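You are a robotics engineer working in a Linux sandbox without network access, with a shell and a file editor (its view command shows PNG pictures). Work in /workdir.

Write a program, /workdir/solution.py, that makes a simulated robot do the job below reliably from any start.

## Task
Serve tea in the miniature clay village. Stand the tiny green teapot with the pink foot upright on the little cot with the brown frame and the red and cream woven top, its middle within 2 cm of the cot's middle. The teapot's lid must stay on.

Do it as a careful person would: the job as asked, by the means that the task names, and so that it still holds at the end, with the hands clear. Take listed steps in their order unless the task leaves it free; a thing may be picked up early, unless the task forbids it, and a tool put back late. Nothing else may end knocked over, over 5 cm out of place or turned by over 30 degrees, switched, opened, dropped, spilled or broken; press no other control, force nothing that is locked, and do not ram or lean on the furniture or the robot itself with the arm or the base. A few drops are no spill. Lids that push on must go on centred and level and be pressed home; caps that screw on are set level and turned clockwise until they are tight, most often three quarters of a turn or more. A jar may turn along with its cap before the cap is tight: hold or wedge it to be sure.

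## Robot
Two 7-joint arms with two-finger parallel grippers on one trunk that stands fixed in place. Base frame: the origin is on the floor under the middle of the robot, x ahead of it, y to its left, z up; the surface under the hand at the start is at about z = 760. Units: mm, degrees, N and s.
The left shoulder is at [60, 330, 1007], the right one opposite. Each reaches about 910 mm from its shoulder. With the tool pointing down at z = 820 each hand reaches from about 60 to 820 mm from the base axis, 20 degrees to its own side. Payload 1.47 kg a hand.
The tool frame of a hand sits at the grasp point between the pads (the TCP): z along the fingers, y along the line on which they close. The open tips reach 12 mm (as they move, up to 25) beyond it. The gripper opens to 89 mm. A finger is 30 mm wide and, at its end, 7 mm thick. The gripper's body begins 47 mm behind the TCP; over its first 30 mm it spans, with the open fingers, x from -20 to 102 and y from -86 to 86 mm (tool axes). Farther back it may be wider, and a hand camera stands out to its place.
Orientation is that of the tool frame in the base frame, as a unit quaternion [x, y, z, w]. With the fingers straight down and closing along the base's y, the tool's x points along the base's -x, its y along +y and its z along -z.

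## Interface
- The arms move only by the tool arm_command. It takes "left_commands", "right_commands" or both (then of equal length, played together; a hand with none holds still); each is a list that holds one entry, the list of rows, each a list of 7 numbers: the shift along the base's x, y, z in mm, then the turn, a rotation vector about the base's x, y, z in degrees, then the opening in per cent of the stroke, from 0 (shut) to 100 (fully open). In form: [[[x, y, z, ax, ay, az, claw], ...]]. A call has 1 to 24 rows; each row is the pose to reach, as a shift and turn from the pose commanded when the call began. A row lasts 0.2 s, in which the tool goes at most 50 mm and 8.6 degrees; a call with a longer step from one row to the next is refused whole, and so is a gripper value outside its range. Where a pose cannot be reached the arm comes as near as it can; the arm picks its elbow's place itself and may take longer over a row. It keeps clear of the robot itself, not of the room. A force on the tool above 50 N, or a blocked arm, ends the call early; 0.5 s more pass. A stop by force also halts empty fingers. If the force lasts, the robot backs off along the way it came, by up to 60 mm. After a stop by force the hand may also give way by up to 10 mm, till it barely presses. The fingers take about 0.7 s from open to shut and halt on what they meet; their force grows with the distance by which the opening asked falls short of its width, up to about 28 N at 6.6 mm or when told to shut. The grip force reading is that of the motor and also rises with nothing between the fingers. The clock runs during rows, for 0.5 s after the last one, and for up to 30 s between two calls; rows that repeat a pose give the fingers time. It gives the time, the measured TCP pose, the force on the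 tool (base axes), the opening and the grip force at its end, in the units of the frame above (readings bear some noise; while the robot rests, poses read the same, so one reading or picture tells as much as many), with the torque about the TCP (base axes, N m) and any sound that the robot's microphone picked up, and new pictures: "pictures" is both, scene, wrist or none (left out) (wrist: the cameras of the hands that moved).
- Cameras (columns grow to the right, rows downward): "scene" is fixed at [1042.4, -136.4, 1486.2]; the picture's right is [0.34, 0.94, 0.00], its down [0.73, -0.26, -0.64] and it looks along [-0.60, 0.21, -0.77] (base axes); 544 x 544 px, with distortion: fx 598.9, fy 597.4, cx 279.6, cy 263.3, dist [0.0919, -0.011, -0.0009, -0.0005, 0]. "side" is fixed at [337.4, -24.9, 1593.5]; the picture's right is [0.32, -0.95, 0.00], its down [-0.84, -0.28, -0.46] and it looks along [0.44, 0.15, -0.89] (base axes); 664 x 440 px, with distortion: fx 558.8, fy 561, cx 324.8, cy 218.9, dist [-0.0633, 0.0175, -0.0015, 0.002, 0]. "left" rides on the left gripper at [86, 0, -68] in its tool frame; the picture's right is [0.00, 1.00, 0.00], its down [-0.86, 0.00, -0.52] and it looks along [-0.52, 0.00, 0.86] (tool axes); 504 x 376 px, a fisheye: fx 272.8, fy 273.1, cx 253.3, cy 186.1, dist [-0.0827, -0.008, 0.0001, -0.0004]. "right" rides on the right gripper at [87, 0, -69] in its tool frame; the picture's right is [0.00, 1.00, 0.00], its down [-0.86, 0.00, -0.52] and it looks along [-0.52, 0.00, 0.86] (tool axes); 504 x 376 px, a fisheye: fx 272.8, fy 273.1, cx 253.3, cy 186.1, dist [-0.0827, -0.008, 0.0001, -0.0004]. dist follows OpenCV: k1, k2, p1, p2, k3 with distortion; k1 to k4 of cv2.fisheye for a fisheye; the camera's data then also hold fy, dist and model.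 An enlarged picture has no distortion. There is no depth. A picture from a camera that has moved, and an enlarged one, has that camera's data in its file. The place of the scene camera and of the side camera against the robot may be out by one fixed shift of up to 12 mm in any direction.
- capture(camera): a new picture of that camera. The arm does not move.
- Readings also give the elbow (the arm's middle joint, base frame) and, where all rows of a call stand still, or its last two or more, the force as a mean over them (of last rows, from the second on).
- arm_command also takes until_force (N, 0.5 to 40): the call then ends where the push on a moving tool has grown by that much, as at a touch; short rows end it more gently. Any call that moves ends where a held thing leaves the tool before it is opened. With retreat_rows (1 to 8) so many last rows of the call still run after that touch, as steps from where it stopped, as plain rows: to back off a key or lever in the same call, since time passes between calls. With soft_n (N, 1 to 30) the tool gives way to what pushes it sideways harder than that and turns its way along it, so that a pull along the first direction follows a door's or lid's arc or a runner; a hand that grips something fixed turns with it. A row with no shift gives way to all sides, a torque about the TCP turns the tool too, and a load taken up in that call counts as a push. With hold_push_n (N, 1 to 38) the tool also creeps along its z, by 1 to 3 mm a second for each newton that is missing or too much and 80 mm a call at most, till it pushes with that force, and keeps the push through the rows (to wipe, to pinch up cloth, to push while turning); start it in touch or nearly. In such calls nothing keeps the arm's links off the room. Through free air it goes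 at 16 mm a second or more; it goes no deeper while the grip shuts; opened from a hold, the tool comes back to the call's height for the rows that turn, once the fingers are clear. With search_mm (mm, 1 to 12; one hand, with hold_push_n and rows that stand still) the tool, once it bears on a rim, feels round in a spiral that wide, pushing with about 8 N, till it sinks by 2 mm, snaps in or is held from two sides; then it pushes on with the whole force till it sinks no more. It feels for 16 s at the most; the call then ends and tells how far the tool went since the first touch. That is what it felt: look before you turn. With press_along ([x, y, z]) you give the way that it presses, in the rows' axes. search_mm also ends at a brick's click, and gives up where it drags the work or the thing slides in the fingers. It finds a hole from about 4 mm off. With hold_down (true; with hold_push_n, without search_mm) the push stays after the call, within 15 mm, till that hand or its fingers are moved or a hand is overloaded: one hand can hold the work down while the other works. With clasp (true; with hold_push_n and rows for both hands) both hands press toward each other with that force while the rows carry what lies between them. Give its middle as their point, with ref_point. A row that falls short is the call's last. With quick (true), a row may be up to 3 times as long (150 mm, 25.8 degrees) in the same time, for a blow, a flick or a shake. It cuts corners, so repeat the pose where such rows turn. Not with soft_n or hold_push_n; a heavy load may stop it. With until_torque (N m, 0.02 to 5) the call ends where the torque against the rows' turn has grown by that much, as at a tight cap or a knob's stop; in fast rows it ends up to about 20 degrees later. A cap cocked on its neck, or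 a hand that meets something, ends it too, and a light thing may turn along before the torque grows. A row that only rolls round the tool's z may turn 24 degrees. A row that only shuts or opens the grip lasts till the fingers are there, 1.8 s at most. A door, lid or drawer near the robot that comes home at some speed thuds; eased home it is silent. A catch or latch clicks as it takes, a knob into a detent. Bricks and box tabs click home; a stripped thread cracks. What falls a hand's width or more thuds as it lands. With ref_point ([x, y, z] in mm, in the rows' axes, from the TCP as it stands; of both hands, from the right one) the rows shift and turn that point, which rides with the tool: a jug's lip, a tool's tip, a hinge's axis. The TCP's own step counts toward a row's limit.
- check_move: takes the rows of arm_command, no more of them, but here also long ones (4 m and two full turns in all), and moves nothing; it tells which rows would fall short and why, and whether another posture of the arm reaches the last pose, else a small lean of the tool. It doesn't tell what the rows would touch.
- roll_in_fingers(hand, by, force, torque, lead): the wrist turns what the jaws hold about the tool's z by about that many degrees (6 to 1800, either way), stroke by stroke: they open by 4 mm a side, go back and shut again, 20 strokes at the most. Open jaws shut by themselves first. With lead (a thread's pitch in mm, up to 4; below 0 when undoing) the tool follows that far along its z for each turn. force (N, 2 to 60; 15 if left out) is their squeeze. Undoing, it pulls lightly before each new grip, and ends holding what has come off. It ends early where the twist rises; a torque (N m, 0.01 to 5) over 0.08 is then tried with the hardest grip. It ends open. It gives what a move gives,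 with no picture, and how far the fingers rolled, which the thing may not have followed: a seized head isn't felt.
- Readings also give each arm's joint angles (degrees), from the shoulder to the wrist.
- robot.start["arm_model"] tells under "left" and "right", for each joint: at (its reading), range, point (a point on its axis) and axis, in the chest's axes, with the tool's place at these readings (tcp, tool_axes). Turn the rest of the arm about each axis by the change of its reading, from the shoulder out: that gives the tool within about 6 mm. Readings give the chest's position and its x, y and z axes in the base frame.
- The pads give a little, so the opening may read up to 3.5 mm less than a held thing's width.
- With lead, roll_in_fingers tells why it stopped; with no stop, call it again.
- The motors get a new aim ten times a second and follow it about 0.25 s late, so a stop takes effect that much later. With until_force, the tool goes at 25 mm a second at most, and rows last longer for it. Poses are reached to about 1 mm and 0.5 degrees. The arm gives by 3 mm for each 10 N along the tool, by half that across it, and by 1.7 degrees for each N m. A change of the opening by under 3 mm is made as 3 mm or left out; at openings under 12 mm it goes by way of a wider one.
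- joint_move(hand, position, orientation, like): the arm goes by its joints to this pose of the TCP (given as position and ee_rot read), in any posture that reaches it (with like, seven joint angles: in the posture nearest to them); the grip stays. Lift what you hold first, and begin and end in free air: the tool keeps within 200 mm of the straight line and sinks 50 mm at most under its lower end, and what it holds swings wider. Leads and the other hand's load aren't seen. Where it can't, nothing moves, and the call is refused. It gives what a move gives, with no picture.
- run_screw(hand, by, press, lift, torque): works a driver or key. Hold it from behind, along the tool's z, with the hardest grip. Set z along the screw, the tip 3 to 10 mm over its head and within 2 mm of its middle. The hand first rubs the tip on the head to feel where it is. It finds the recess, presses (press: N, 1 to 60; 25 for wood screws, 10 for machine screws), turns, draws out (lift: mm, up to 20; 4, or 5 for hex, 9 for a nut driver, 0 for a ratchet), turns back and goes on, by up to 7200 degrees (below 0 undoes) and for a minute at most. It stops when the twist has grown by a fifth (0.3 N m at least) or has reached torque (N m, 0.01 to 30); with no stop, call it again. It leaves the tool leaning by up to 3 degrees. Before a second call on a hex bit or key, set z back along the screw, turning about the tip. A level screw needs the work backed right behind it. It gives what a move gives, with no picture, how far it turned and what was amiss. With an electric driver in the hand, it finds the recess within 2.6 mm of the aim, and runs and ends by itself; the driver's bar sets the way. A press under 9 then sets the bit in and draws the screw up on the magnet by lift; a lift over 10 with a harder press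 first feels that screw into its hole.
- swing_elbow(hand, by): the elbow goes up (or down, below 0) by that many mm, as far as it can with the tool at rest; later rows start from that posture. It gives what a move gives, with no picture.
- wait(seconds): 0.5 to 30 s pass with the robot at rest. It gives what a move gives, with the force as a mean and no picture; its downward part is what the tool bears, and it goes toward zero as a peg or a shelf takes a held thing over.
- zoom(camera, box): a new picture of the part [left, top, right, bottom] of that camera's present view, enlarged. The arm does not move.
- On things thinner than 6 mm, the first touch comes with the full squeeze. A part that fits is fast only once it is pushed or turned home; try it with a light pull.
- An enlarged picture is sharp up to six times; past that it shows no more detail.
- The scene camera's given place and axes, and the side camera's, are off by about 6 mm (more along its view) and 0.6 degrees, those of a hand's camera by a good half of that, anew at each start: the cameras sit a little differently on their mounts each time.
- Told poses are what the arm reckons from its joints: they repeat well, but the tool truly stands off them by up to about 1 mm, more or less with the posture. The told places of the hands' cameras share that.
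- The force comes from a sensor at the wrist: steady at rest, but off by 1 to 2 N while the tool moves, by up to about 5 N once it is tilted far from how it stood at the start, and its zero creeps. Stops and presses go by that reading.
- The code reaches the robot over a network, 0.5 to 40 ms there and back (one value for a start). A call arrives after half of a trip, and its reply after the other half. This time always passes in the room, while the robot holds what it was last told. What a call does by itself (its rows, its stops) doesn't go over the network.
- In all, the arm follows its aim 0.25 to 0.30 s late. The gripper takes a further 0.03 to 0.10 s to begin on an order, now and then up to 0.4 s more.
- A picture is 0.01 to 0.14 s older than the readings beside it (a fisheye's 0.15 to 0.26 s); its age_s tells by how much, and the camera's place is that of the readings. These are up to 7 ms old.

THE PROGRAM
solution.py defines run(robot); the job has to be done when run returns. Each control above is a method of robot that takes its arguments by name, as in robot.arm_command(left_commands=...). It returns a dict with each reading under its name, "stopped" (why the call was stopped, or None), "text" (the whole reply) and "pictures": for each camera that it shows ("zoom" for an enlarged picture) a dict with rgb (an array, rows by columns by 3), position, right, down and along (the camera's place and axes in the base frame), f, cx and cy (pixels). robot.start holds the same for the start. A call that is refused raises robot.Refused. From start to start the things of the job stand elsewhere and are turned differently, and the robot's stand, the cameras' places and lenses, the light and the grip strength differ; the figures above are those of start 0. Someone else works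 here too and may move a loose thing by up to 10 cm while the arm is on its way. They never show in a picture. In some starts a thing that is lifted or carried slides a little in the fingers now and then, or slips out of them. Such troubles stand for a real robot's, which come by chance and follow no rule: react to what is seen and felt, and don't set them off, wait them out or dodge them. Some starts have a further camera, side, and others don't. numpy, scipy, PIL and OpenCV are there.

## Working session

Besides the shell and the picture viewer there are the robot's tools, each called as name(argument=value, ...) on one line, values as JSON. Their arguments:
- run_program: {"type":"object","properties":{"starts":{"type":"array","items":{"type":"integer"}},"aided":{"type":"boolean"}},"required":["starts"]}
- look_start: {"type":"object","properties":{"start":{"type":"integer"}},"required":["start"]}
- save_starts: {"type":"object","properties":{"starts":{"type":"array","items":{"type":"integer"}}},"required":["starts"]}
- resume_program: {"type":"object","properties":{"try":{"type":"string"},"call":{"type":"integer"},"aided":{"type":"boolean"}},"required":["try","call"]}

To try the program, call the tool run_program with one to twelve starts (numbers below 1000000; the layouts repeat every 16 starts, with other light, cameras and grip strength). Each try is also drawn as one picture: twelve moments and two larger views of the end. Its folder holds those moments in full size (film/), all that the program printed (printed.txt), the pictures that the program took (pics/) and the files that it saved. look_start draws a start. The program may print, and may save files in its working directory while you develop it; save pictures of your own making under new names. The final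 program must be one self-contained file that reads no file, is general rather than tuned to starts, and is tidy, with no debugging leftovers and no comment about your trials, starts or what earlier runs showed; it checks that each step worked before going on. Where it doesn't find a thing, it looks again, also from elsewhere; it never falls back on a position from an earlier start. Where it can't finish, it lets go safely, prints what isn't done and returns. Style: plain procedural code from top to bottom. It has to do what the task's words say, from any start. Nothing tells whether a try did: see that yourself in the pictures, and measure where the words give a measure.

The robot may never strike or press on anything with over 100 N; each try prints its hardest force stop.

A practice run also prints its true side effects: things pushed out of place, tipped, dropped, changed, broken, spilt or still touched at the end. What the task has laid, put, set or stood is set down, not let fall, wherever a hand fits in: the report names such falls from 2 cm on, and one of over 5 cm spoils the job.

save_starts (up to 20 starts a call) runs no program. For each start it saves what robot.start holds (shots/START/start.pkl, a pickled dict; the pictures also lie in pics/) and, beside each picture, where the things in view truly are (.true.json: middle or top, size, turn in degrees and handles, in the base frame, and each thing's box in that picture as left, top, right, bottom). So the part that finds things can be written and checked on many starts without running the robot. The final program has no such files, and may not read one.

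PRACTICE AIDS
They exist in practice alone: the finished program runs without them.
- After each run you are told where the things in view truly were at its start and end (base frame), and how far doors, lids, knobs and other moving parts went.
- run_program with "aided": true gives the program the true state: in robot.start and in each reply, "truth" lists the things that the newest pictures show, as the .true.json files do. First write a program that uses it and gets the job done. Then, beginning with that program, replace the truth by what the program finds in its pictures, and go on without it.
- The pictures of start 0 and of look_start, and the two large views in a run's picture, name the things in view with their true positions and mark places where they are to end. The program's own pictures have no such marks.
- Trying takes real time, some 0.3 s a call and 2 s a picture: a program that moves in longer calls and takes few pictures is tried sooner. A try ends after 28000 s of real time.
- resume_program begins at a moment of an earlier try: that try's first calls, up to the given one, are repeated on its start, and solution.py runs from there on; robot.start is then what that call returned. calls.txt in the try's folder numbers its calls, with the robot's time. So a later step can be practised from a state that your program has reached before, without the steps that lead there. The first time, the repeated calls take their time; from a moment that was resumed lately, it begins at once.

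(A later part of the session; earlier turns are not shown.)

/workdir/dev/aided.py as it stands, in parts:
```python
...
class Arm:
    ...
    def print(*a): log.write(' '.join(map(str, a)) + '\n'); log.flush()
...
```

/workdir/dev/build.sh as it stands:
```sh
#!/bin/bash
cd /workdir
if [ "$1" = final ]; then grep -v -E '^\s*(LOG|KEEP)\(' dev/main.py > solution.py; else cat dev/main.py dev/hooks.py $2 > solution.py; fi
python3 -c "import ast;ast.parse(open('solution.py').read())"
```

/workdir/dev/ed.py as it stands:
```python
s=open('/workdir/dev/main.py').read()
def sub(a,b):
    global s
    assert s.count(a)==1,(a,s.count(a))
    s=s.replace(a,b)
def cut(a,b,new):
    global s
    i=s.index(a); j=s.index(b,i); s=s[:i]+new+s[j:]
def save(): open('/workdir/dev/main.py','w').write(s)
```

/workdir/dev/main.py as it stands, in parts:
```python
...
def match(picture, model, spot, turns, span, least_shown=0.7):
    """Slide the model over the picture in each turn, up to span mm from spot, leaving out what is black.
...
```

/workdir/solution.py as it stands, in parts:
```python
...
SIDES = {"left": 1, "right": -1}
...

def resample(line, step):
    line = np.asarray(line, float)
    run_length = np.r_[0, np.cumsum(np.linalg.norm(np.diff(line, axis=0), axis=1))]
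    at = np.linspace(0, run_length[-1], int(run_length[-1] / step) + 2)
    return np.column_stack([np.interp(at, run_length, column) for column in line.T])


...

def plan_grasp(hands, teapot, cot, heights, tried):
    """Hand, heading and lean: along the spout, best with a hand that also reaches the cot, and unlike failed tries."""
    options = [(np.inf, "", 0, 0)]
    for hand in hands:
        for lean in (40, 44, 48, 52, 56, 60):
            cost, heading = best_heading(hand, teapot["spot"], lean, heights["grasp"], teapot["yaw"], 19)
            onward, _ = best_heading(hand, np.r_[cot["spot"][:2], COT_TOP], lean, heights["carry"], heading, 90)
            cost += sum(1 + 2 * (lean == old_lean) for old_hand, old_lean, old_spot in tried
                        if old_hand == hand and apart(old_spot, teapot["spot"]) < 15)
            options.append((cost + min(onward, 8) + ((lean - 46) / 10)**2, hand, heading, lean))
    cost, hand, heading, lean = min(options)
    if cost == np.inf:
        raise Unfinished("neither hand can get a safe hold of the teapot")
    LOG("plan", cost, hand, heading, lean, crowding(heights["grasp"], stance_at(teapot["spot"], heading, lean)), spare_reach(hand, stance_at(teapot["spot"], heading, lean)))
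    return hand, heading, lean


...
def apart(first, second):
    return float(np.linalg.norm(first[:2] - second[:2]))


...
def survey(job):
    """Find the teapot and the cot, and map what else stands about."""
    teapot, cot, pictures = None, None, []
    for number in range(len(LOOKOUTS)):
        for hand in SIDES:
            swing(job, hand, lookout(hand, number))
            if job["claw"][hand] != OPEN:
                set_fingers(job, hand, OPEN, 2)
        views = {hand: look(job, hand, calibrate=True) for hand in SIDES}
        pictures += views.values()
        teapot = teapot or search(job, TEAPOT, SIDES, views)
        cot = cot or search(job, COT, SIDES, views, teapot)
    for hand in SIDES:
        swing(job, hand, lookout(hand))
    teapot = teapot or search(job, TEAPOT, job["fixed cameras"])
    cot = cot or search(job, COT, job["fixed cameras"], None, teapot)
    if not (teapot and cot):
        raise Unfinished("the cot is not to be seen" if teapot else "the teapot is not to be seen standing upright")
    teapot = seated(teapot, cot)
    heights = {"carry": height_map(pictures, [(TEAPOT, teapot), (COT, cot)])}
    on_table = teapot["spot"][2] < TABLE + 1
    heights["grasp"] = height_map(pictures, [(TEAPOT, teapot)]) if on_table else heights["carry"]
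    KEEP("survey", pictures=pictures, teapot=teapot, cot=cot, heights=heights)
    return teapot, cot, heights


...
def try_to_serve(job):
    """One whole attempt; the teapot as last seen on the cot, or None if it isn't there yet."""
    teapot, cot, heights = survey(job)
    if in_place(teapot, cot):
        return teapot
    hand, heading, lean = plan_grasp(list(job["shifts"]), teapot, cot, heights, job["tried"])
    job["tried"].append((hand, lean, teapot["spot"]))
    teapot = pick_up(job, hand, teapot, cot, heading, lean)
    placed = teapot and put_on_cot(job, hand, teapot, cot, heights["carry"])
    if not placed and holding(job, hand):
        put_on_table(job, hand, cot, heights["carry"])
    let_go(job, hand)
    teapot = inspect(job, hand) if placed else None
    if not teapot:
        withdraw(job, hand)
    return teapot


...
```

run_program(starts=[7,10,6,4,13,8])

```text
start 7: the program ran to its end; ended at 129 s after 107 calls; force stops 0; side effects: none; picture: runs/023_start7/film.png
truly, at the start (base frame, mm): clay teapot middle [804.0, -18.0, 771.0], turned -86.0 degrees; clay cot top [492.0, 50.0, 775.0], turned -90.0 degrees; clay charpai cot middle [492.0, 50.0, 770.0], turned -90.0 degrees; orange clay figurine middle [762.0, -133.0, 779.0], turned -90.0 degrees
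truly, at the end (base frame, mm): clay teapot middle [492.0, 49.0, 787.0], turned -89.0 degrees; clay cot top [492.0, 50.0, 775.0], turned -90.0 degrees; clay teapot lid middle [492.0, 51.0, 801.0], turned -91.0 degrees; clay charpai cot middle [492.0, 50.0, 770.0], turned -90.0 degrees; clay teacup with pressed-on saucer middle [762.0, -254.0, 769.0], turned -78.0 degrees; clay teacup with pressed-on saucer middle [765.0, -286.0, 769.0], turned -128.0 degrees; orange clay figurine middle [762.0, -133.0, 779.0], turned -90.0 degrees; clay teacup with pressed-on saucer middle [762.0, -318.0, 770.0], turned -70.0 degrees; small wooden tray middle [765.0, -285.0, 764.0], turned -90.0 degrees; clay ox middle [789.0, -127.0, 787.0], turned -90.0 degrees; clay watermelon middle [834.0, -148.0, 804.0], turned -90.0 degrees; clay plate middle [757.0, -418.0, 769.0], turned -90.0 degrees; clay watermelon half middle [830.0, -136.0, 800.0], turned -90.0 degrees; clay watermelon half middle [833.0, -126.0, 800.0], turned -90.0 degrees; clay strawberry middle [848.0, -129.0, 801.0], turned -90.0 degrees; clay cooking stove middle [793.0, -412.0, 774.0], turned -82.0 degrees
truly, parts that move: clay house door turns from 0 (shut) to 100 (open) degrees: 38 at the start, 38 to 38 on the way, 38 at the end
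FAKE slip
The teapot stands on the cot with its lid on.

start 10: the program ran to its end; ended at 122 s after 97 calls; force stops 0; side effects: none; picture: runs/023_start10/film.png
truly, at the start (base frame, mm): clay teapot middle [854.0, -68.0, 771.0], turned -86.0 degrees; clay cot top [730.0, 143.0, 775.0], turned -90.0 degrees; clay charpai cot middle [730.0, 143.0, 770.0], turned -90.0 degrees
truly, at the end (base frame, mm): clay teapot middle [730.0, 138.0, 787.0], turned -85.0 degrees; clay cot top [730.0, 143.0, 775.0], turned -90.0 degrees; clay teapot lid middle [730.0, 140.0, 801.0], turned -85.0 degrees; clay charpai cot middle [730.0, 143.0, 770.0], turned -90.0 degrees; pea of soft clay middle [892.0, 186.0, 772.0]; blue clay figurine middle [935.0, -16.0, 782.0], turned -90.0 degrees; soft clay ball middle [924.0, 210.0, 779.0]; white work tile middle [875.0, 260.0, 763.0], turned -90.0 degrees; pea of soft clay middle [893.0, 251.0, 771.0]; pink clay figurine middle [962.0, 50.0, 783.0], turned -90.0 degrees; clay doll middle [943.0, -33.0, 784.0], turned -90.0 degrees; soft clay ball middle [940.0, 260.0, 778.0]; clay rose middle [981.0, 17.0, 776.0], turned -90.0 degrees; orange clay figurine middle [812.0, -183.0, 779.0], turned -90.0 degrees; clay ox middle [839.0, -177.0, 787.0], turned -90.0 degrees; yellow clay bench middle [993.0, 9.0, 783.0], turned -90.0 degrees
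truly, parts that move: clay house door turns from 0 (shut) to 100 (open) degrees: 38 at the start, 38 to 38 on the way, 38 at the end
FAKE slip
The teapot stands on the cot with its lid on.

start 6: the program ran to its end; ended at 121 s after 119 calls; force stops 0; side effects: none; picture: runs/023_start6/film.png
truly, at the start (base frame, mm): clay teapot middle [804.0, 32.0, 771.0], turned -86.0 degrees; clay cot top [680.0, 294.0, 775.0], turned -90.0 degrees; orange clay figurine middle [762.0, -83.0, 779.0], turned -90.0 degrees; clay charpai cot middle [680.0, 294.0, 770.0], turned -90.0 degrees; clay ox middle [789.0, -77.0, 787.0], turned -90.0 degrees; clay teacup with pressed-on saucer middle [762.0, -204.0, 769.0], turned -78.0 degrees; clay teacup with pressed-on saucer middle [765.0, -236.0, 769.0], turned -128.0 degrees; small wooden tray middle [765.0, -235.0, 764.0], turned -90.0 degrees; clay teacup with pressed-on saucer middle [762.0, -268.0, 770.0], turned -70.0 degrees; clay watermelon half middle [830.0, -86.0, 800.0], turned -90.0 degrees; clay watermelon half middle [833.0, -76.0, 800.0], turned -90.0 degrees; clay watermelon middle [834.0, -98.0, 804.0], turned -90.0 degrees; clay teapot lid middle [803.0, 34.0, 786.0], turned -86.0 degrees; clay strawberry middle [848.0, -79.0, 801.0], turned -90.0 degrees; clay fruit cart middle [846.0, -89.0, 780.0], turned -90.0 degrees; clay apple middle [855.0, -87.0, 802.0], turned -90.0 degrees
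truly, at the end (base frame, mm): clay teapot middle [683.0, 294.0, 787.0], turned -68.0 degrees; clay cot top [680.0, 294.0, 775.0], turned -90.0 degrees; clay teapot lid middle [682.0, 296.0, 801.0], turned -68.0 degrees; clay charpai cot middle [680.0, 294.0, 770.0], turned -90.0 degrees; clay teacup with pressed-on saucer middle [762.0, -268.0, 770.0], turned -70.0 degrees; clay teacup with pressed-on saucer middle [762.0, -204.0, 769.0], turned -78.0 degrees; clay teacup with pressed-on saucer middle [765.0, -236.0, 769.0], turned -128.0 degrees; small wooden tray middle [765.0, -235.0, 764.0], turned -90.0 degrees; clay plate middle [757.0, -368.0, 769.0], turned -90.0 degrees; orange clay figurine middle [762.0, -83.0, 779.0], turned -90.0 degrees; clay plate middle [757.0, -402.0, 769.0], turned -90.0 degrees; clay cooking stove middle [793.0, -362.0, 774.0], turned -82.0 degrees; clay ox middle [789.0, -77.0, 787.0], turned -90.0 degrees; clay flatbread middle [759.0, -440.0, 769.0], turned -90.0 degrees; clay watermelon middle [834.0, -98.0, 804.0], turned -90.0 degrees; pea of soft clay middle [842.0, 286.0, 772.0]
truly, parts that move: clay house door turns from 0 (shut) to 100 (open) degrees: 38 at the start, 38 to 38 on the way, 38 at the end
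FAKE unseen
The teapot stands on the cot with its lid on.

start 4: the program ran to its end; ended at 99 s after 87 calls; force stops 0; side effects: none; picture: runs/023_start4/film.png
truly, at the start (base frame, mm): clay teapot middle [804.0, -18.0, 771.0], turned -86.0 degrees; clay cot top [680.0, -7.0, 775.0], turned -90.0 degrees; clay charpai cot middle [680.0, -7.0, 770.0], turned -90.0 degrees; orange clay figurine middle [762.0, -133.0, 779.0], turned -90.0 degrees; clay teacup with pressed-on saucer middle [762.0, -254.0, 769.0], turned -78.0 degrees; pea of soft clay middle [842.0, 236.0, 772.0]; white work tile middle [825.0, 310.0, 763.0], turned -90.0 degrees; clay teacup with pressed-on saucer middle [765.0, -286.0, 769.0], turned -128.0 degrees; small wooden tray middle [765.0, -285.0, 764.0], turned -90.0 degrees; clay teacup with pressed-on saucer middle [762.0, -318.0, 770.0], turned -70.0 degrees; clay teapot lid middle [803.0, -16.0, 786.0], turned -86.0 degrees; pea of soft clay middle [843.0, 301.0, 771.0]; clay ox middle [789.0, -127.0, 787.0], turned -90.0 degrees
truly, at the end (base frame, mm): clay teapot middle [681.0, -11.0, 787.0], turned -90.0 degrees; clay cot top [680.0, -7.0, 775.0], turned -90.0 degrees; clay teacup with pressed-on saucer middle [762.0, -254.0, 769.0], turned -78.0 degrees; clay teacup with pressed-on saucer middle [765.0, -286.0, 769.0], turned -128.0 degrees; orange clay figurine middle [762.0, -133.0, 779.0], turned -90.0 degrees; clay teacup with pressed-on saucer middle [762.0, -318.0, 770.0], turned -70.0 degrees; small wooden tray middle [765.0, -285.0, 764.0], turned -90.0 degrees; clay teapot lid middle [681.0, -9.0, 801.0], turned -90.0 degrees; clay ox middle [789.0, -127.0, 787.0], turned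 -90.0 degrees; clay charpai cot middle [680.0, -7.0, 770.0], turned -90.0 degrees; clay watermelon middle [834.0, -148.0, 804.0], turned -90.0 degrees; clay watermelon half middle [830.0, -136.0, 800.0], turned -90.0 degrees; clay plate middle [757.0, -418.0, 769.0], turned -90.0 degrees; clay watermelon half middle [833.0, -126.0, 800.0], turned -90.0 degrees; white work tile middle [825.0, 310.0, 763.0], turned -90.0 degrees; pea of soft clay middle [842.0, 236.0, 772.0]
truly, parts that move: clay house door turns from 0 (shut) to 100 (open) degrees: 38 at the start, 38 to 38 on the way, 38 at the end
FAKE unseen
The teapot stands on the cot with its lid on.

start 13: the program ran to its end; ended at 128 s after 100 calls; force stops 0; side effects: none; picture: runs/023_start13/film.png
truly, at the start (base frame, mm): clay teapot middle [804.0, -68.0, 771.0], turned -86.0 degrees; clay cot top [564.0, 0.0, 775.0], turned -90.0 degrees; clay charpai cot middle [564.0, 0.0, 770.0], turned -90.0 degrees; clay teacup with pressed-on saucer middle [762.0, -304.0, 769.0], turned -78.0 degrees; clay teacup with pressed-on saucer middle [765.0, -336.0, 769.0], turned -128.0 degrees; orange clay figurine middle [762.0, -183.0, 779.0], turned -90.0 degrees; clay teacup with pressed-on saucer middle [762.0, -368.0, 770.0], turned -70.0 degrees; small wooden tray middle [765.0, -335.0, 764.0], turned -90.0 degrees; clay ox middle [789.0, -177.0, 787.0], turned -90.0 degrees; clay plate middle [757.0, -468.0, 769.0], turned -90.0 degrees; clay watermelon middle [834.0, -198.0, 804.0], turned -90.0 degrees; clay plate middle [757.0, -502.0, 769.0], turned -90.0 degrees; clay cooking stove middle [793.0, -462.0, 774.0], turned -82.0 degrees; clay fruit cart middle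 [846.0, -189.0, 780.0], turned -90.0 degrees; clay teapot lid middle [803.0, -66.0, 786.0], turned -86.0 degrees; clay griddle middle [797.0, -510.0, 770.0], turned -110.0 degrees
truly, at the end (base frame, mm): clay teapot middle [566.0, -2.0, 787.0], turned -96.0 degrees; clay cot top [564.0, 0.0, 775.0], turned -90.0 degrees; clay teapot lid middle [566.0, -1.0, 801.0], turned -93.0 degrees; clay charpai cot middle [564.0, 0.0, 770.0], turned -90.0 degrees; orange clay figurine middle [762.0, -183.0, 779.0], turned -90.0 degrees; clay teacup with pressed-on saucer middle [762.0, -304.0, 769.0], turned -78.0 degrees; clay ox middle [789.0, -177.0, 787.0], turned -90.0 degrees; clay teacup with pressed-on saucer middle [765.0, -336.0, 769.0], turned -128.0 degrees; small wooden tray middle [765.0, -335.0, 764.0], turned -90.0 degrees; clay teacup with pressed-on saucer middle [762.0, -368.0, 770.0], turned -70.0 degrees; pea of soft clay middle [842.0, 186.0, 772.0]; clay watermelon middle [834.0, -198.0, 804.0], turned -90.0 degrees; clay watermelon half middle [833.0, -176.0, 800.0], turned -90.0 degrees; blue clay figurine middle [885.0, -16.0, 782.0], turned -90.0 degrees; clay strawberry middle [848.0, -179.0, 801.0], turned -90.0 degrees; clay doll middle [893.0, -33.0, 784.0], turned -90.0 degrees
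truly, parts that move: clay house door turns from 0 (shut) to 100 (open) degrees: 38 at the start, 38 to 38 on the way, 38 at the end
FAKE slip
The teapot stands on the cot with its lid on.

start 8: the program ran to its end; ended at 125 s after 104 calls; force stops 0; side effects: none; picture: runs/023_start8/film.png
truly, at the start (base frame, mm): clay teapot middle [804.0, 32.0, 771.0], turned -86.0 degrees; clay cot top [680.0, 284.0, 775.0], turned -90.0 degrees; orange clay figurine middle [762.0, -83.0, 779.0], turned -90.0 degrees; clay charpai cot middle [680.0, 284.0, 770.0], turned -90.0 degrees; clay ox middle [789.0, -77.0, 787.0], turned -90.0 degrees; clay teacup with pressed-on saucer middle [762.0, -204.0, 769.0], turned -78.0 degrees; clay teacup with pressed-on saucer middle [765.0, -236.0, 769.0], turned -128.0 degrees; small wooden tray middle [765.0, -235.0, 764.0], turned -90.0 degrees; clay watermelon half middle [830.0, -86.0, 800.0], turned -90.0 degrees; clay teacup with pressed-on saucer middle [762.0, -268.0, 770.0], turned -70.0 degrees; clay watermelon half middle [833.0, -76.0, 800.0], turned -90.0 degrees; clay teapot lid middle [803.0, 34.0, 786.0], turned -86.0 degrees; clay watermelon middle [834.0, -98.0, 804.0], turned -90.0 degrees; clay strawberry middle [848.0, -79.0, 801.0], turned -90.0 degrees; clay fruit cart middle [846.0, -89.0, 780.0], turned -90.0 degrees; clay apple middle [855.0, -87.0, 802.0], turned -90.0 degrees
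truly, at the end (base frame, mm): clay teapot middle [682.0, 281.0, 787.0], turned -108.0 degrees; clay cot top [680.0, 284.0, 775.0], turned -90.0 degrees; clay teapot lid middle [682.0, 283.0, 801.0], turned -109.0 degrees; clay charpai cot middle [680.0, 284.0, 770.0], turned -90.0 degrees; pea of soft clay middle [842.0, 286.0, 772.0]; white work tile middle [825.0, 360.0, 763.0], turned -90.0 degrees; pea of soft clay middle [843.0, 351.0, 771.0]; soft clay ball middle [874.0, 310.0, 779.0]; pea of soft clay middle [829.0, 434.0, 772.0]; soft clay ball middle [890.0, 360.0, 778.0]; pink clay figurine middle [912.0, 150.0, 783.0], turned -90.0 degrees; blue clay figurine middle [885.0, 84.0, 782.0], turned -90.0 degrees; soft clay slab middle [875.0, 415.0, 771.0]; clay doll middle [894.0, 67.0, 784.0], turned -90.0 degrees; clay rose middle [931.0, 117.0, 776.0], turned -90.0 degrees; acrylic roller middle [835.0, 500.0, 772.0], turned 0.0 degrees
truly, parts that move: clay house door turns from 0 (shut) to 100 (open) degrees: 38 at the start, 38 to 38 on the way, 38 at the end
FAKE slip
The teapot stands on the cot with its lid on.
```

```bash
cd /workdir && python3 - <<'EOF'
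import glob,re,collections
seen={}
for d in sorted(glob.glob('runs/01[6-9]_start*')+glob.glob('runs/02*_start*')):
    try: L=open(d+'/log.txt').read().split('\n')
    except: continue
    ok=collections.Counter(); n=collections.Counter(); cam=None
    for l in L:
        if l.startswith('served'): break
        m=re.match(r'#\d+ capture (\w+)',l)
        if m: cam=m.group(1); n[cam]+=1
        m=re.match(r'shift \[(.*)\] (\S+)',l)
        if m:
            v=[float(x) for x in m.group(1).split(',')]
            if abs(float(m.group(2)))<2 and sum(x*x for x in v)**.5<18: ok[cam]+=1
    seen[d.split('start')[1]]=(ok['left'],ok['right'],n['left'])
print(seen)
EOF
sed -n '/FAKE/,$p' runs/023_start6/log.txt | grep -E '^(pot|cot|served|plan)' | cut -c1-100; sed -n '/FAKE/,$p' runs/023_start4/log.txt | grep -E '^(pot|cot|served|plan)' | cut -c1-100;  grep -E '^(carry|held|cot)' runs/023_start6/log.txt | head -40 | cut -c1-100
```

```text
{'24': (1, 1, 12), '25': (1, 1, 12), '27': (1, 1, 5), '28': (1, 1, 13), '29': (1, 1, 12), '30': (1, 1, 12), '31': (1, 1, 12), '32': (1, 1, 12), '33': (1, 1, 12), '34': (1, 1, 12), '42': (1, 1, 5), '58': (1, 1, 5), '39': (4, 4, 4), '5': (2, 4, 4), '0': (3, 4, 4), '11': (4, 4, 4), '13': (4, 3, 4), '7': (4, 4, 4), '6': (4, 3, 4), '8': (4, 3, 4), '106': (3, 4, 4), '35': (3, 4, 4), '36': (4, 4, 4), '37': (3, 4, 4), '38': (4, 3, 4), '40': (4, 3, 4), '41': (4, 3, 4), '43': (4, 3, 4), '44': (2, 2, 4), '74': (3, 4, 4), '90': (4, 4, 4), '1': (4, 4, 4), '10': (3, 4, 4), '12': (3, 4, 4), '2': (4, 3, 4), '3': (3, 3, 4), '4': (4, 4, 4)}
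pot 0.95 [688.2,295.0,760.0] 291.00 0.95 0.88 0.76 0.90 True
cot 0.86 [869.5,415.4,760.0] 102.00 0.17 0.18 1593 False
cot 0.74 [763.7,-264.6,760.0] 0.00 -0.02 0.22 1222 False
cot 0.75 [1044.3,456.9,760.0] 93.00 -0.02 0.20 1233 True
cot 0.84 [874.2,413.8,760.0] 81.00 0.16 0.17 984 False
cot 0.77 [762.2,-268.8,760.0] 0.00 -0.02 0.05 1960 False
cot 0.81 [793.5,-345.7,760.0] 93.00 -0.01 0.10 1838 False
cot 0.84 [870.3,415.2,760.0] 102.00 0.17 0.17 1267 False
cot 0.77 [979.8,-138.5,760.0] 147.00 0.04 0.22 1056 True
cot 0.72 [1018.3,450.7,760.0] 6.00 -0.02 0.22 1018 False
cot 0.85 [874.3,410.3,760.0] 81.00 0.16 0.17 897 False
cot 0.85 [874.5,410.8,760.0] 81.00 0.16 0.17 897 False
cot 0.77 [760.2,-266.8,760.0] 0.00 -0.02 0.12 1709 True
cot 0.87 [871.2,413.9,760.0] 99.00 0.17 0.18 1699 False
cot 0.77 [858.3,-92.6,760.0] 174.00 0.02 0.22 1830 True
cot 0.74 [764.7,-264.7,760.0] 3.00 -0.02 0.15 1511 False
cot 0.80 [858.6,-70.6,760.0] 0.00 0.02 0.22 2100 True
cot 0.82 [871.2,411.0,760.0] 75.00 0.16 0.17 1191 False
cot 0.83 [794.9,-342.3,760.0] 96.00 -0.01 0.10 1966 False
cot 0.90 [869.6,416.0,760.0] 102.00 0.17 0.18 1996 False
pot 0.93 [681.3,293.5,760.0] 291.00 0.92 0.92 0.87 0.94 True
cot 0.95 [680.3,291.1,760.0] 90.00 -0.03 0.34 1367 True
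served 2.18
pot 0.95 [690.5,-18.6,760.0] 270.00 0.95 0.87 0.60 0.88 True
cot 0.85 [871.5,369.6,760.0] 99.00 0.17 0.18 1614 False
cot 0.78 [869.7,-154.0,760.0] 12.00 0.02 0.19 1260 True
cot 0.78 [869.9,-153.8,760.0] 12.00 0.02 0.19 1243 True
cot 0.84 [868.7,354.3,760.0] 84.00 0.17 0.18 1047 False
cot 0.63 [849.5,537.3,760.0] 162.00 -0.00 0.04 888 False
cot 0.79 [922.9,-39.8,760.0] 60.00 0.17 0.19 1348 False
cot 0.84 [869.1,368.5,760.0] 105.00 0.17 0.17 1323 False
cot 0.74 [1048.8,413.6,760.0] 90.00 -0.02 0.12 965 False
cot 0.78 [979.5,-192.9,760.0] 144.00 0.05 0.21 1009 True
cot 0.85 [871.1,355.5,760.0] 84.00 0.16 0.17 952 False
cot 0.73 [1046.3,451.7,760.0] 96.00 0.01 0.33 771 False
cot 0.76 [760.7,-316.7,760.0] -3.00 -0.02 0.20 1637 True
cot 0.87 [872.7,367.7,760.0] 99.00 0.17 0.18 1795 False
cot 0.77 [859.4,-141.9,760.0] -3.00 0.02 0.20 1699 True
pot 0.94 [682.5,-13.5,760.0] 270.00 0.94 0.87 0.62 0.88 True
cot 0.93 [683.1,-5.2,760.0] 90.00 -0.03 0.32 1225 True
served 1.42
cot 0.86 [685.4,292.5,760.0] 99.00 -0.03 0.35 1543 True
cot 0.85 [869.6,415.4,760.0] 102.00 0.17 0.18 1589 False
cot 0.74 [764.6,-265.3,760.0] 0.00 -0.02 0.23 1220 False
cot 0.95 [681.7,292.5,760.0] 90.00 -0.02 0.17 1221 True
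cot 0.95 [682.1,293.5,760.0] 90.00 -0.02 0.16 1220 True
carry [8, 8, 8, 8, 8, 8, 8, 8]
cot 0.95 [682.1,293.5,760.0] 90.00 -0.03 0.16 1220 True
carry [8, 8, 8, 8, 8, 8, 8, 8]
cot 0.95 [682.1,293.5,760.0] 90.00 -0.03 0.16 1220 True
carry [8, 8, 8, 8, 8, 8, 8, 8]
cot 0.84 [874.1,414.7,760.0] 81.00 0.16 0.17 982 False
cot 0.84 [874.3,413.9,760.0] 81.00 0.16 0.17 983 False
cot 0.79 [926.8,15.0,760.0] 63.00 0.16 0.17 1279 False
cot 0.77 [956.3,247.7,760.0] 15.00 -0.00 0.00 1181 False
cot 0.77 [956.7,248.6,760.0] 15.00 -0.00 0.00 1178 False
cot 0.72 [790.8,334.3,760.0] 81.00 -0.02 -0.01 1585 False
cot 0.80 [688.4,276.4,760.0] 102.00 -0.03 0.20 1119 True
cot 0.72 [485.8,461.6,760.0] 129.00 -0.02 -0.01 1197 False
cot 0.69 [599.7,541.8,760.0] 126.00 -0.02 -0.00 1175 False
cot 0.91 [862.3,404.3,760.0] 102.00 0.17 0.17 1711 False
cot 0.82 [789.5,-344.6,760.0] 84.00 -0.01 0.10 1688 False
cot 0.79 [771.2,-338.4,760.0] 126.00 -0.01 0.10 1988 False
carry [28, 28, 28, 28, 28]
cot 0.95 [682.5,294.5,760.0] 90.00 -0.03 0.16 1215 True
carry [8, 14, 26, 28, 28, 26, 23, 23, 23]
held 0.91 [0.0,0.0,0.0] 339.42 0.00
cot 0.93 [681.3,293.4,760.0] 90.00 -0.02 0.27 294 True
cot 0.95 [680.2,292.3,760.0] 90.00 -0.03 0.40 1240 True
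cot 0.86 [869.5,415.4,760.0] 102.00 0.17 0.18 1593 False
cot 0.74 [763.7,-264.6,760.0] 0.00 -0.02 0.22 1222 False
cot 0.75 [1044.3,456.9,760.0] 93.00 -0.02 0.20 1233 True
cot 0.84 [874.2,413.8,760.0] 81.00 0.16 0.17 984 False
cot 0.77 [762.2,-268.8,760.0] 0.00 -0.02 0.05 1960 False
cot 0.81 [793.5,-345.7,760.0] 93.00 -0.01 0.10 1838 False
cot 0.84 [870.3,415.2,760.0] 102.00 0.17 0.17 1267 False
cot 0.77 [979.8,-138.5,760.0] 147.00 0.04 0.22 1056 True
cot 0.72 [1018.3,450.7,760.0] 6.00 -0.02 0.22 1018 False
cot 0.85 [874.3,410.3,760.0] 81.00 0.16 0.17 897 False
cot 0.85 [874.5,410.8,760.0] 81.00 0.16 0.17 897 False
cot 0.77 [760.2,-266.8,760.0] 0.00 -0.02 0.12 1709 True
```

```bash
cd /workdir && bash dev/build.sh final && wc -l solution.py && awk 'length>120{print FILENAME": "FNR": "length}' solution.py; python3 -m pyflakes solution.py 2>&1 | head; python3 - <<'EOF'
import ast,re,collections
src=open('/workdir/solution.py').read()
t=ast.parse(src)
names=collections.Counter(n.id for n in ast.walk(t) if isinstance(n,ast.Name) and isinstance(n.ctx,ast.Load))
for n in t.body:
    if isinstance(n,(ast.FunctionDef,ast.ClassDef)) and not names[n.name]: print('unused def',n.name)
    if isinstance(n,ast.Assign):
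        for x in ast.walk(n.targets[0]):
            if isinstance(x,ast.Name) and not names[x.id]: print('unused const',x.id)
    if isinstance(n,ast.FunctionDef):
        loads={x.id for x in ast.walk(n) if isinstance(x,ast.Name) and isinstance(x.ctx,ast.Load)}
        stores={x.id for x in ast.walk(n) if isinstance(x,ast.Name) and isinstance(x.ctx,ast.Store)}|{a.arg for a in n.args.args}
        u=stores-loads-{'_'}
        if u: print(n.name,'unused',u)
EOF
sed -n '395,425p' solution.py
```

```text
771 solution.py
python3.13: No module named pyflakes
unused def run
    if cost == np.inf:
        raise Unfinished("neither hand can get a safe hold of the teapot")
    return hand, heading, lean


def bare_spot(heights, cot):
    """A free place on the table, in the middle where both hands reach it."""
    room = 3 * ndimage.distance_transform_edt(heights == 0)
    points = grid(MAP_X, MAP_Y, TABLE)
    room = np.minimum(room, np.linalg.norm(points - cot["spot"], axis=-1) - 35)
    merit = np.minimum(room, 80) - 0.3 * np.linalg.norm(points - [660, 0, TABLE], axis=-1)
    return points[np.unravel_index(merit.argmax(), merit.shape)]


def seated(teapot, cot):
    """The teapot's place along its line of sight: on the cot where that falls on it, else on the table."""
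    eye = teapot["eye"] - TEAPOT["middle"] * UP
    ray = teapot["spot"] - eye
    on_cot, on_table = (eye + ray * (level - eye[2]) / ray[2] for level in (COT_TOP, TABLE))
    offset = yawed(-cot["yaw"]).apply(on_cot - cot["spot"])
    return dict(teapot, spot=on_cot if abs(offset[0]) < 28 and abs(offset[1]) < 17 else on_table)


def apart(first, second):
    return float(np.linalg.norm(first[:2] - second[:2]))


# ---------------------------------------------------------------- moving

def measured_pose(job, hand):
    return np.array(job["now"][hand + "_position"], float), Rotation.from_quat(job["now"][hand + "_ee_rot"])
```

```bash
cd /workdir/dev && python3 - <<'EOF'
from ed import *
import ed
sub('''def apart(first, second):
    return float(np.linalg.norm(first[:2] - second[:2]))


# ---------------------------------------------------------------- moving''','''# ---------------------------------------------------------------- moving''')
sub('''def resample(line, step):''','''def apart(first, second):
    return float(np.linalg.norm(first[:2] - second[:2]))


def resample(line, step):''')
sub('''def plan_grasp(hands, teapot, cot, heights, tried):''','''def plan_grasp(job, teapot, cot, heights):''')
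sub('''    for hand in hands:
        for lean in''','''    for hand in SIDES:
        uncalibrated = 0 if hand in job["shifts"] else 6
        for lean in''')
sub('''for old_hand, old_lean, old_spot in tried''','''for old_hand, old_lean, old_spot in job["tried"]''')
sub('''options.append((cost + min(onward, 8) + ((lean - 46) / 10)**2, hand''','''options.append((cost + uncalibrated + min(onward, 8) + ((lean - 46) / 10)**2, hand''')
sub('''plan_grasp(list(job["shifts"]), teapot, cot, heights, job["tried"])''','''plan_grasp(job, teapot, cot, heights)''')
save()
EOF
cd .. && bash dev/build.sh final && sed -n '340,772p' solution.py
```

```text
    shift = np.array([15, 0, 24]) - scale * ((first + second) / 2 - told) - told
    return shift if abs(first[2] - second[2]) < 2 and np.linalg.norm(shift) < 18 else None


# ---------------------------------------------------------------- planning

def stance_at(spot, heading, lean, up=0.0, back=0.0):
    return np.r_[spot + up * UP - yawed(heading).apply([back, 0, 0]), heading, lean]


def tool_pose(stance):
    rotation = Rotation.from_euler("ZYX", [stance[3], -stance[4], 180], degrees=True)
    return stance[:3] + GRIP_HEIGHT * UP - rotation.apply(FINGER_CORNER), rotation


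def spare_reach(hand, stance):
    """How many mm the arm has left before it is stretched out."""
    position, rotation = tool_pose(stance)
    flange = rotation.inv().apply(position - [60, 330 * SIDES[hand], 1007]) - [0, 0, 247]
    return 649 - np.hypot(flange[2], np.hypot(flange[0], flange[1]) - 76)


def crowding(heights, stance, holding=False):
    """By how many mm the hand at this stance would have to rise to stay well clear of other things."""
    position, rotation = tool_pose(stance)
    points = rotation.apply(HAND) + position
    if holding:
        points = np.vstack([points, grid(np.arange(-14, 15, 7), np.arange(-14, 15, 7), 0).reshape(-1, 3) + stance[:3]])
    rows = np.clip(np.searchsorted(MAP_X, points[:, 0]), 0, len(MAP_X) - 1)
    columns = np.clip(np.searchsorted(MAP_Y, points[:, 1]), 0, len(MAP_Y) - 1)
    below = heights[rows, columns]
    return float(np.max(np.where(below > 0, TABLE + below + 14 - points[:, 2], 0), initial=0))


def best_heading(hand, spot, lean, heights, axis, slack):
    """Cost and heading of the stance at spot that is in reach, clear of things and most nearly along axis."""
    outward = np.degrees(np.arctan2(spot[1] - 330 * SIDES[hand], spot[0] - 60))
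    options = [(np.inf, outward)]
    for heading in outward + np.arange(-45, 46, 3):
        stance = stance_at(spot, heading, lean)
        spare = spare_reach(hand, stance)
        askew = abs((heading - axis + 90) % 180 - 90)
        if spare > 7 and askew < 3 * slack:
            cost = (askew / slack)**2 + max(0, 20 - spare) / 8 + crowding(heights, stance) / 3
            options.append((cost + abs(heading - outward) / 100, heading))
    return min(options)


def plan_grasp(job, teapot, cot, heights):
    """Hand, heading and lean: along the spout, best with a hand that also reaches the cot, and unlike failed tries."""
    options = [(np.inf, "", 0, 0)]
    for hand in SIDES:
        uncalibrated = 0 if hand in job["shifts"] else 6
        for lean in (40, 44, 48, 52, 56, 60):
            cost, heading = best_heading(hand, teapot["spot"], lean, heights["grasp"], teapot["yaw"], 19)
            onward, _ = best_heading(hand, np.r_[cot["spot"][:2], COT_TOP], lean, heights["carry"], heading, 90)
            cost += sum(1 + 2 * (lean == old_lean) for old_hand, old_lean, old_spot in job["tried"]
                        if old_hand == hand and apart(old_spot, teapot["spot"]) < 15)
            options.append((cost + uncalibrated + min(onward, 8) + ((lean - 46) / 10)**2, hand, heading, lean))
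    cost, hand, heading, lean = min(options)
    if cost == np.inf:
        raise Unfinished("neither hand can get a safe hold of the teapot")
    return hand, heading, lean


def bare_spot(heights, cot):
    """A free place on the table, in the middle where both hands reach it."""
    room = 3 * ndimage.distance_transform_edt(heights == 0)
    points = grid(MAP_X, MAP_Y, TABLE)
    room = np.minimum(room, np.linalg.norm(points - cot["spot"], axis=-1) - 35)
    merit = np.minimum(room, 80) - 0.3 * np.linalg.norm(points - [660, 0, TABLE], axis=-1)
    return points[np.unravel_index(merit.argmax(), merit.shape)]


def seated(teapot, cot):
    """The teapot's place along its line of sight: on the cot where that falls on it, else on the table."""
    eye = teapot["eye"] - TEAPOT["middle"] * UP
    ray = teapot["spot"] - eye
    on_cot, on_table = (eye + ray * (level - eye[2]) / ray[2] for level in (COT_TOP, TABLE))
    offset = yawed(-cot["yaw"]).apply(on_cot - cot["spot"])
    return dict(teapot, spot=on_cot if abs(offset[0]) < 28 and abs(offset[1]) < 17 else on_table)


# ---------------------------------------------------------------- moving

def measured_pose(job, hand):
    return np.array(job["now"][hand + "_position"], float), Rotation.from_quat(job["now"][hand + "_ee_rot"])


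def measured_stance(job, hand):
    position, rotation = measured_pose(job, hand)
    heading, pitch, _ = rotation.as_euler("ZYX", degrees=True)
    return np.r_[position + rotation.apply(FINGER_CORNER) - GRIP_HEIGHT * UP, heading, -pitch]


def send(job, hand, rows, **stops):
    """Run the rows; True if they ran to their end."""
    rows = [[float(value) for value in row] for row in rows]
    job["now"] = job["robot"].arm_command(**{hand + "_commands": [rows]}, **stops)
    return not job["now"]["stopped"]


def straight_way(start, goal, step):
    """Stances from start to goal, about step mm apart, easing in and out."""
    length = max(np.linalg.norm(goal[:3] - start[:3]), 6 * np.linalg.norm(goal[3:] - start[3:]))
    shares = np.linspace(0, 1, min(int(length / step) + 3, 24))[1:]
    return start + np.r_[(1 - np.cos(np.pi * shares)) / 2, 1][:, None] * (goal - start)


def follow(job, hand, way):
    """Go through the stances; False if stopped on the way."""
    position, rotation = measured_pose(job, hand)
    return send(job, hand, [[*(place - position), *(turn * rotation.inv()).as_rotvec(degrees=True), job["claw"][hand]]
                            for place, turn in map(tool_pose, way)])


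def glide(job, hand, goal, step=30.0):
    return follow(job, hand, straight_way(measured_stance(job, hand), goal, step))


def arrive(job, hand, goal, step, within=2.0):
    """Glide to a stance and trim what is left; True if the hand ends within so many mm and degrees of it."""
    for _ in range(3):
        if not glide(job, hand, goal, step):
            return False
        error = np.abs(measured_stance(job, hand) - goal).max()
        if error < within / 2:
            break
    return error < within


def rise_to(job, hand, level, step=15.0):
    stance = measured_stance(job, hand)
    return stance[2] > level - 1 or glide(job, hand, np.r_[stance[:2], level, stance[3:]], step)


def swing(job, hand, goal):
    """Go by the joints to a stance high over the table, if possible into the usual posture."""
    position, rotation = tool_pose(goal)
    pose = {"hand": hand, "position": position.tolist(), "orientation": rotation.as_quat().tolist()}
    try:
        job["now"] = job["robot"].joint_move(like=POSTURE, **pose)
    except job["robot"].Refused:
        job["now"] = job["robot"].joint_move(**pose)
    if job["now"]["stopped"]:
        raise Unfinished("the %s arm was stopped on its way to a lookout" % hand)


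def set_fingers(job, hand, claw, rows):
    openings = np.linspace(job["claw"][hand], claw, rows + 1)[1:]
    job["claw"][hand] = claw
    send(job, hand, [[0, 0, 0, 0, 0, 0, opening] for opening in [*openings, claw]])


def holding(job, hand):
    return job["claw"][hand] == GRIP and 15 < job["now"][hand + "_grip_width"] < 27


def lower_to_touch(job, hand, lowest):
    """Creep down until something bears the load; False if nothing has by the lowest level."""
    touched_at = np.inf
    for _ in range(12):
        level = measured_stance(job, hand)[2]
        if level < lowest + 1:
            break
        rows = [[0, 0, -down, 0, 0, 0, job["claw"][hand]] for down in np.arange(1.0, min(level - lowest + 1, 24.5))]
        if not send(job, hand, rows, until_force=2.5):
            level = measured_stance(job, hand)[2]
            if not holding(job, hand):
                break
            if touched_at - level < 1.0:
                return True
            touched_at = level
    return False


def let_go(job, hand):
    set_fingers(job, hand, OPEN, 5)
    rise_to(job, hand, measured_stance(job, hand)[2] + 45, 8.0)


# ---------------------------------------------------------------- looking

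def calibrated(job, camera, picture):
    position = np.array(picture["position"], float)
    if job["shifts"].get(camera):
        position += measured_pose(job, camera)[1].apply(np.median(job["shifts"][camera], axis=0))
    return dict(picture, position=position)


def look(job, camera, calibrate=False):
    picture = job["robot"].capture(camera=camera)["pictures"][camera]
    if calibrate:
        shift = camera_shift(picture, *measured_pose(job, camera), job["now"][camera + "_grip_width"])
        if shift is not None:
            job["shifts"].setdefault(camera, []).append(shift)
    picture = calibrated(job, camera, picture)
    return dict(picture, white=table_colour(picture))


def look_closely(job, camera, model, spot, span, picture=None):
    """An enlarged picture of the surroundings of spot, or None if the camera doesn't show it."""
    picture = picture or look(job, camera)
    size = np.array(picture["rgb"].shape[1::-1])
    pixel = project(picture, spot + model["middle"] * UP)
    if (pixel < 0).any() or (pixel > size).any():
        return None
    half = int(np.clip(picture["f"] * (model["radius"] + span) / np.linalg.norm(spot - picture["position"]), 30, 170))
    corner = np.clip(pixel - half, 0, size - 2 * half).astype(int)
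    reply = job["robot"].zoom(camera=camera, box=[*corner.tolist(), *(corner + 2 * half).tolist()])
    return dict(calibrated(job, camera, reply["pictures"]["zoom"]), white=picture["white"])


def check(job, camera, model, spot, span, picture=None, teapot=None):
    """The thing, if the camera shows it within span mm of spot; a teapot that stands there is left out."""
    enlarged = look_closely(job, camera, model, spot, span, picture)
    if enlarged and teapot and apart(teapot["spot"], spot) < 45:
        teapot = recognise(enlarged, TEAPOT, teapot["spot"], 24) or teapot
        return recognise(painted_out(enlarged, TEAPOT, teapot, (0, 0, 0)), model, spot, span, 0.3)
    return enlarged and recognise(enlarged, model, spot, span)


def search(job, model, cameras, pictures=None, teapot=None):
    """Look for the thing with one camera after the other, till one shows it beyond doubt."""
    for camera in cameras:
        picture = pictures[camera] if pictures else look(job, camera)
        for spot in candidates(picture, model)[:3]:
            thing = check(job, camera, model, spot, 12, picture, teapot)
            if thing and thing["score"] > model["sure"]:
                return thing
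    return None


def lookout(hand, number=0):
    return np.array(LOOKOUTS[number], float) * [1, SIDES[hand], 1, SIDES[hand], 1]


def withdraw(job, hand):
    if not (rise_to(job, hand, TABLE + 120) and glide(job, hand, lookout(hand))):
        raise Unfinished("the %s hand was stopped on its way back" % hand)


def survey(job):
    """Find the teapot and the cot, and map what else stands about."""
    teapot, cot, pictures = None, None, []
    for number in range(len(LOOKOUTS)):
        for hand in SIDES:
            swing(job, hand, lookout(hand, number))
            if job["claw"][hand] != OPEN:
                set_fingers(job, hand, OPEN, 2)
        views = {hand: look(job, hand, calibrate=True) for hand in SIDES}
        pictures += views.values()
        teapot = teapot or search(job, TEAPOT, SIDES, views)
        cot = cot or search(job, COT, SIDES, views, teapot)
    for hand in SIDES:
        swing(job, hand, lookout(hand))
    teapot = teapot or search(job, TEAPOT, job["fixed cameras"])
    cot = cot or search(job, COT, job["fixed cameras"], None, teapot)
    if not (teapot and cot):
        raise Unfinished("the cot is not to be seen" if teapot else "the teapot is not to be seen standing upright")
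    teapot = seated(teapot, cot)
    heights = {"carry": height_map(pictures, [(TEAPOT, teapot), (COT, cot)])}
    on_table = teapot["spot"][2] < TABLE + 1
    heights["grasp"] = height_map(pictures, [(TEAPOT, teapot)]) if on_table else heights["carry"]
    return teapot, cot, heights


def held_teapot(picture, stance, yaw):
    """The teapot in the fingers, with its forward tilt; None if the picture doesn't show it there."""
    yaws = yaw + np.arange(-50, 51, 10)
    _, spot, index = match(picture, TEAPOT, stance[:3], [yawed(value) for value in yaws], 12, 0.4)
    sideways = yawed(stance[3]).apply([0, 1, 0])
    tilts = np.arange(-36, 37, 3.0)
    turns = [Rotation.from_rotvec(tilt * sideways, degrees=True) * yawed(yaws[index]) for tilt in tilts]
    score, spot, best = match(picture, TEAPOT, spot, turns, 6, 0.4)
    return {"spot": spot, "yaw": yaws[index], "tilt": tilts[best]} if score > 0.7 else None


# ---------------------------------------------------------------- the job

def pick_up(job, hand, teapot, cot, heading, lean):
    """Close in on the teapot, looking at each stage, and take it; None if it has moved or isn't held."""
    planned = teapot["spot"]
    for up, back, span in ((120, 50, 30), (42, 15, 10)):
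        goal = stance_at(teapot["spot"], heading, lean, up, back)
        if not glide(job, hand, goal, 25):
            return None
        teapot = check(job, hand, TEAPOT, teapot["spot"], span)
        if not teapot:
            return None
        teapot = seated(teapot, cot)
        if apart(teapot["spot"], planned) > 22:
            return None
    if not arrive(job, hand, stance_at(teapot["spot"], heading, lean, 28), 10, 3):
        return None
    for _ in range(2):
        teapot = check(job, hand, TEAPOT, teapot["spot"], 8)
        if not teapot or apart(teapot["spot"], measured_stance(job, hand)) > 5:
            return None
        if not arrive(job, hand, stance_at(teapot["spot"], heading, lean), 7):
            return None
    set_fingers(job, hand, GRIP, 6)
    return teapot if holding(job, hand) else None


def carry(job, hand, goal, heights, cot=None):
    """Take the teapot to over goal, as low as the cot and the other things allow, since a fall would throw its lid."""
    way = straight_way(measured_stance(job, hand), goal, 12)
    way[:, 2] = HIGH
    if cot:
        way[:, 2] = np.interp([apart(stance, cot["spot"]) for stance in way], [8, 14, 54, 75], [HOVER, HIGH, HIGH, LOW])
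    way[:, 2] += [crowding(heights, stance, True) for stance in way]
    rows = np.arange(len(way))
    way[:, 2] = (way[:, 2] - 12 * np.abs(rows[:, None] - rows)).max(1)
    return rise_to(job, hand, way[0, 2], 6) and follow(job, hand, way) and holding(job, hand)


def find_cot(job, hand):
    """Look for the cot while this hand holds the teapot, first with the camera of the other."""
    return search(job, COT, [*(other for other in SIDES if other != hand), hand, *job["fixed cameras"]])


def approach(job, hand, cot, heights):
    """Carry the teapot to beside the cot in short legs, looking before each; the cot as last seen, or None."""
    for _ in range(12):
        seen = find_cot(job, hand)
        cot = seen or cot
        stance = measured_stance(job, hand)
        distance = apart(stance, cot["spot"])
        if distance < 100:
            return cot
        _, heading = best_heading(hand, cot["spot"], stance[4], heights, cot["yaw"], 60)
        leg = (stance_at(cot["spot"], heading, stance[4]) - stance) * min(60, distance - 80) / distance
        if not carry(job, hand, stance + leg, heights, seen):
            break
    return None


def put_on_cot(job, hand, teapot, cot, heights):
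    """Bring the teapot over the cot and lower it till the cot bears it; False if that didn't come about."""
    stance = measured_stance(job, hand)
    lean, yaw_in_hand, off_centre = stance[4], teapot["yaw"] - stance[3], np.zeros(3)
    cot = approach(job, hand, cot, heights)
    for _ in range(4):
        if not cot:
            return False
        top = np.r_[cot["spot"][:2], COT_TOP] - off_centre
        cost, heading = best_heading(hand, top, lean, heights, cot["yaw"], 60)
        if cost == np.inf or not carry(job, hand, stance_at(top, heading, lean), heights, cot):
            return False
        stance = measured_stance(job, hand)
        picture = look_closely(job, hand, COT, stance[:3], 20)
        held = held_teapot(picture, stance, stance[3] + yaw_in_hand)
        if not held:
            return False
        beneath = recognise(painted_out(picture, TEAPOT, held, (0, 0, 0)), COT, cot["spot"], 22, 0.15, cot["yaw"])
        off_centre = held["spot"] - stance[:3]
        upright_lean = np.clip(lean + held["tilt"], 30, 64)
        if abs(upright_lean - lean) > 10:
            lean = upright_lean
        elif beneath and apart(beneath["spot"], held["spot"]) < 5:
            return lower_to_touch(job, hand, COT_TOP - 5)
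        cot = beneath or find_cot(job, hand)
    return False


def put_on_table(job, hand, cot, heights):
    """Stand the teapot on a free place, from where either hand can take it anew."""
    stance = measured_stance(job, hand)
    spot = bare_spot(heights, cot)
    _, heading = best_heading(hand, spot, stance[4], heights, stance[3], 90)
    carry(job, hand, stance_at(spot, heading, stance[4]), heights)
    if holding(job, hand):
        lower_to_touch(job, hand, TABLE - 5)


def in_place(teapot, cot):
    return teapot["spot"][2] > TABLE + 1 and apart(teapot["spot"], cot["spot"]) < 12


def inspect(job, hand):
    """Draw the hand well clear and look back; the teapot if it stands in the middle of the cot, else None."""
    stance = measured_stance(job, hand)
    below = np.r_[stance[:2], TABLE]
    glide(job, hand, stance_at(below, stance[3], stance[4], 125, 45), 20)
    picture = look_closely(job, hand, COT, below, 12)
    teapot = picture and recognise(picture, TEAPOT, np.r_[stance[:2], COT_TOP], 20)
    cot = teapot and recognise(painted_out(picture, TEAPOT, teapot, (0, 0, 0)), COT, below, 16, 0.3)
    return teapot if cot and in_place(teapot, cot) else None


def try_to_serve(job):
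    """One whole attempt; the teapot as last seen on the cot, or None if it isn't there yet."""
    teapot, cot, heights = survey(job)
    if in_place(teapot, cot):
        return teapot
    hand, heading, lean = plan_grasp(job, teapot, cot, heights)
    job["tried"].append((hand, lean, teapot["spot"]))
    teapot = pick_up(job, hand, teapot, cot, heading, lean)
    placed = teapot and put_on_cot(job, hand, teapot, cot, heights["carry"])
    if not placed and holding(job, hand):
        put_on_table(job, hand, cot, heights["carry"])
    let_go(job, hand)
    teapot = inspect(job, hand) if placed else None
    if not teapot:
        withdraw(job, hand)
    return teapot


def give_up(job):
    """Set down whatever is held and open the fingers."""
    for hand in SIDES:
        if job["claw"][hand] == GRIP:
            lower_to_touch(job, hand, TABLE - 5)
            let_go(job, hand)


def run(robot):
    job = {"robot": robot, "now": robot.start, "claw": dict.fromkeys(SIDES, 100.0), "shifts": {}, "tried": [],
           "fixed cameras": [name for name in ("scene", "side") if name in robot.start["pictures"]]}
    try:
        for _ in range(6):
            teapot = try_to_serve(job)
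            if teapot:
                break
        else:
            raise Unfinished("the teapot doesn't stand in the middle of the cot")
        if not teapot["lid_on"]:
            raise Unfinished("the teapot stands on the cot, but its lid isn't on")
        print("The teapot stands on the cot with its lid on.")
    except (Unfinished, robot.Refused) as reason:
        print("Not done:", reason)
        give_up(job)
```

```bash
cd /workdir && grep -A14 -m2 ' capture ' runs/023_start6/texts.txt | cut -c1-200 | head -40; grep -A6 -m1 ' zoom ' runs/023_start6/texts.txt | cut -c1-200
```

```text
#5 capture taken
#6 capture taken
#7 zoom 6.89 times; it has an f, cx and cy of its own
#8 zoom 4.91 times; it has an f, cx and cy of its own
#9 zoom 3.86 times; it has an f, cx and cy of its own
#10 zoom 5.33 times; it has an f, cx and cy of its own
#11 zoom 4.37 times; it has an f, cx and cy of its own
#12 joint_move t: 17.9
left_position: [542.9, 154.5, 951.2]
left_ee_rot: [0.822, -0.108, 0.554, 0.074]
left_force: [-0.1, 0.2, 1.9]
left_wrist_torque: [0.08, 0.25, -0.01]
left_grip_width: 37.6
left_grip_force: 0.0
left_joint angles: [-40.6, 31.1, 74.8, 153.4, 27.9, -63.1, -37.3]
left_elbow: [216.9, 398.1, 1251.0]
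#7 zoom 6.89 times; it has an f, cx and cy of its own
#8 zoom 4.91 times; it has an f, cx and cy of its own
#9 zoom 3.86 times; it has an f, cx and cy of its own
#10 zoom 5.33 times; it has an f, cx and cy of its own
#11 zoom 4.37 times; it has an f, cx and cy of its own
#12 joint_move t: 17.9
left_position: [542.9, 154.5, 951.2]
```

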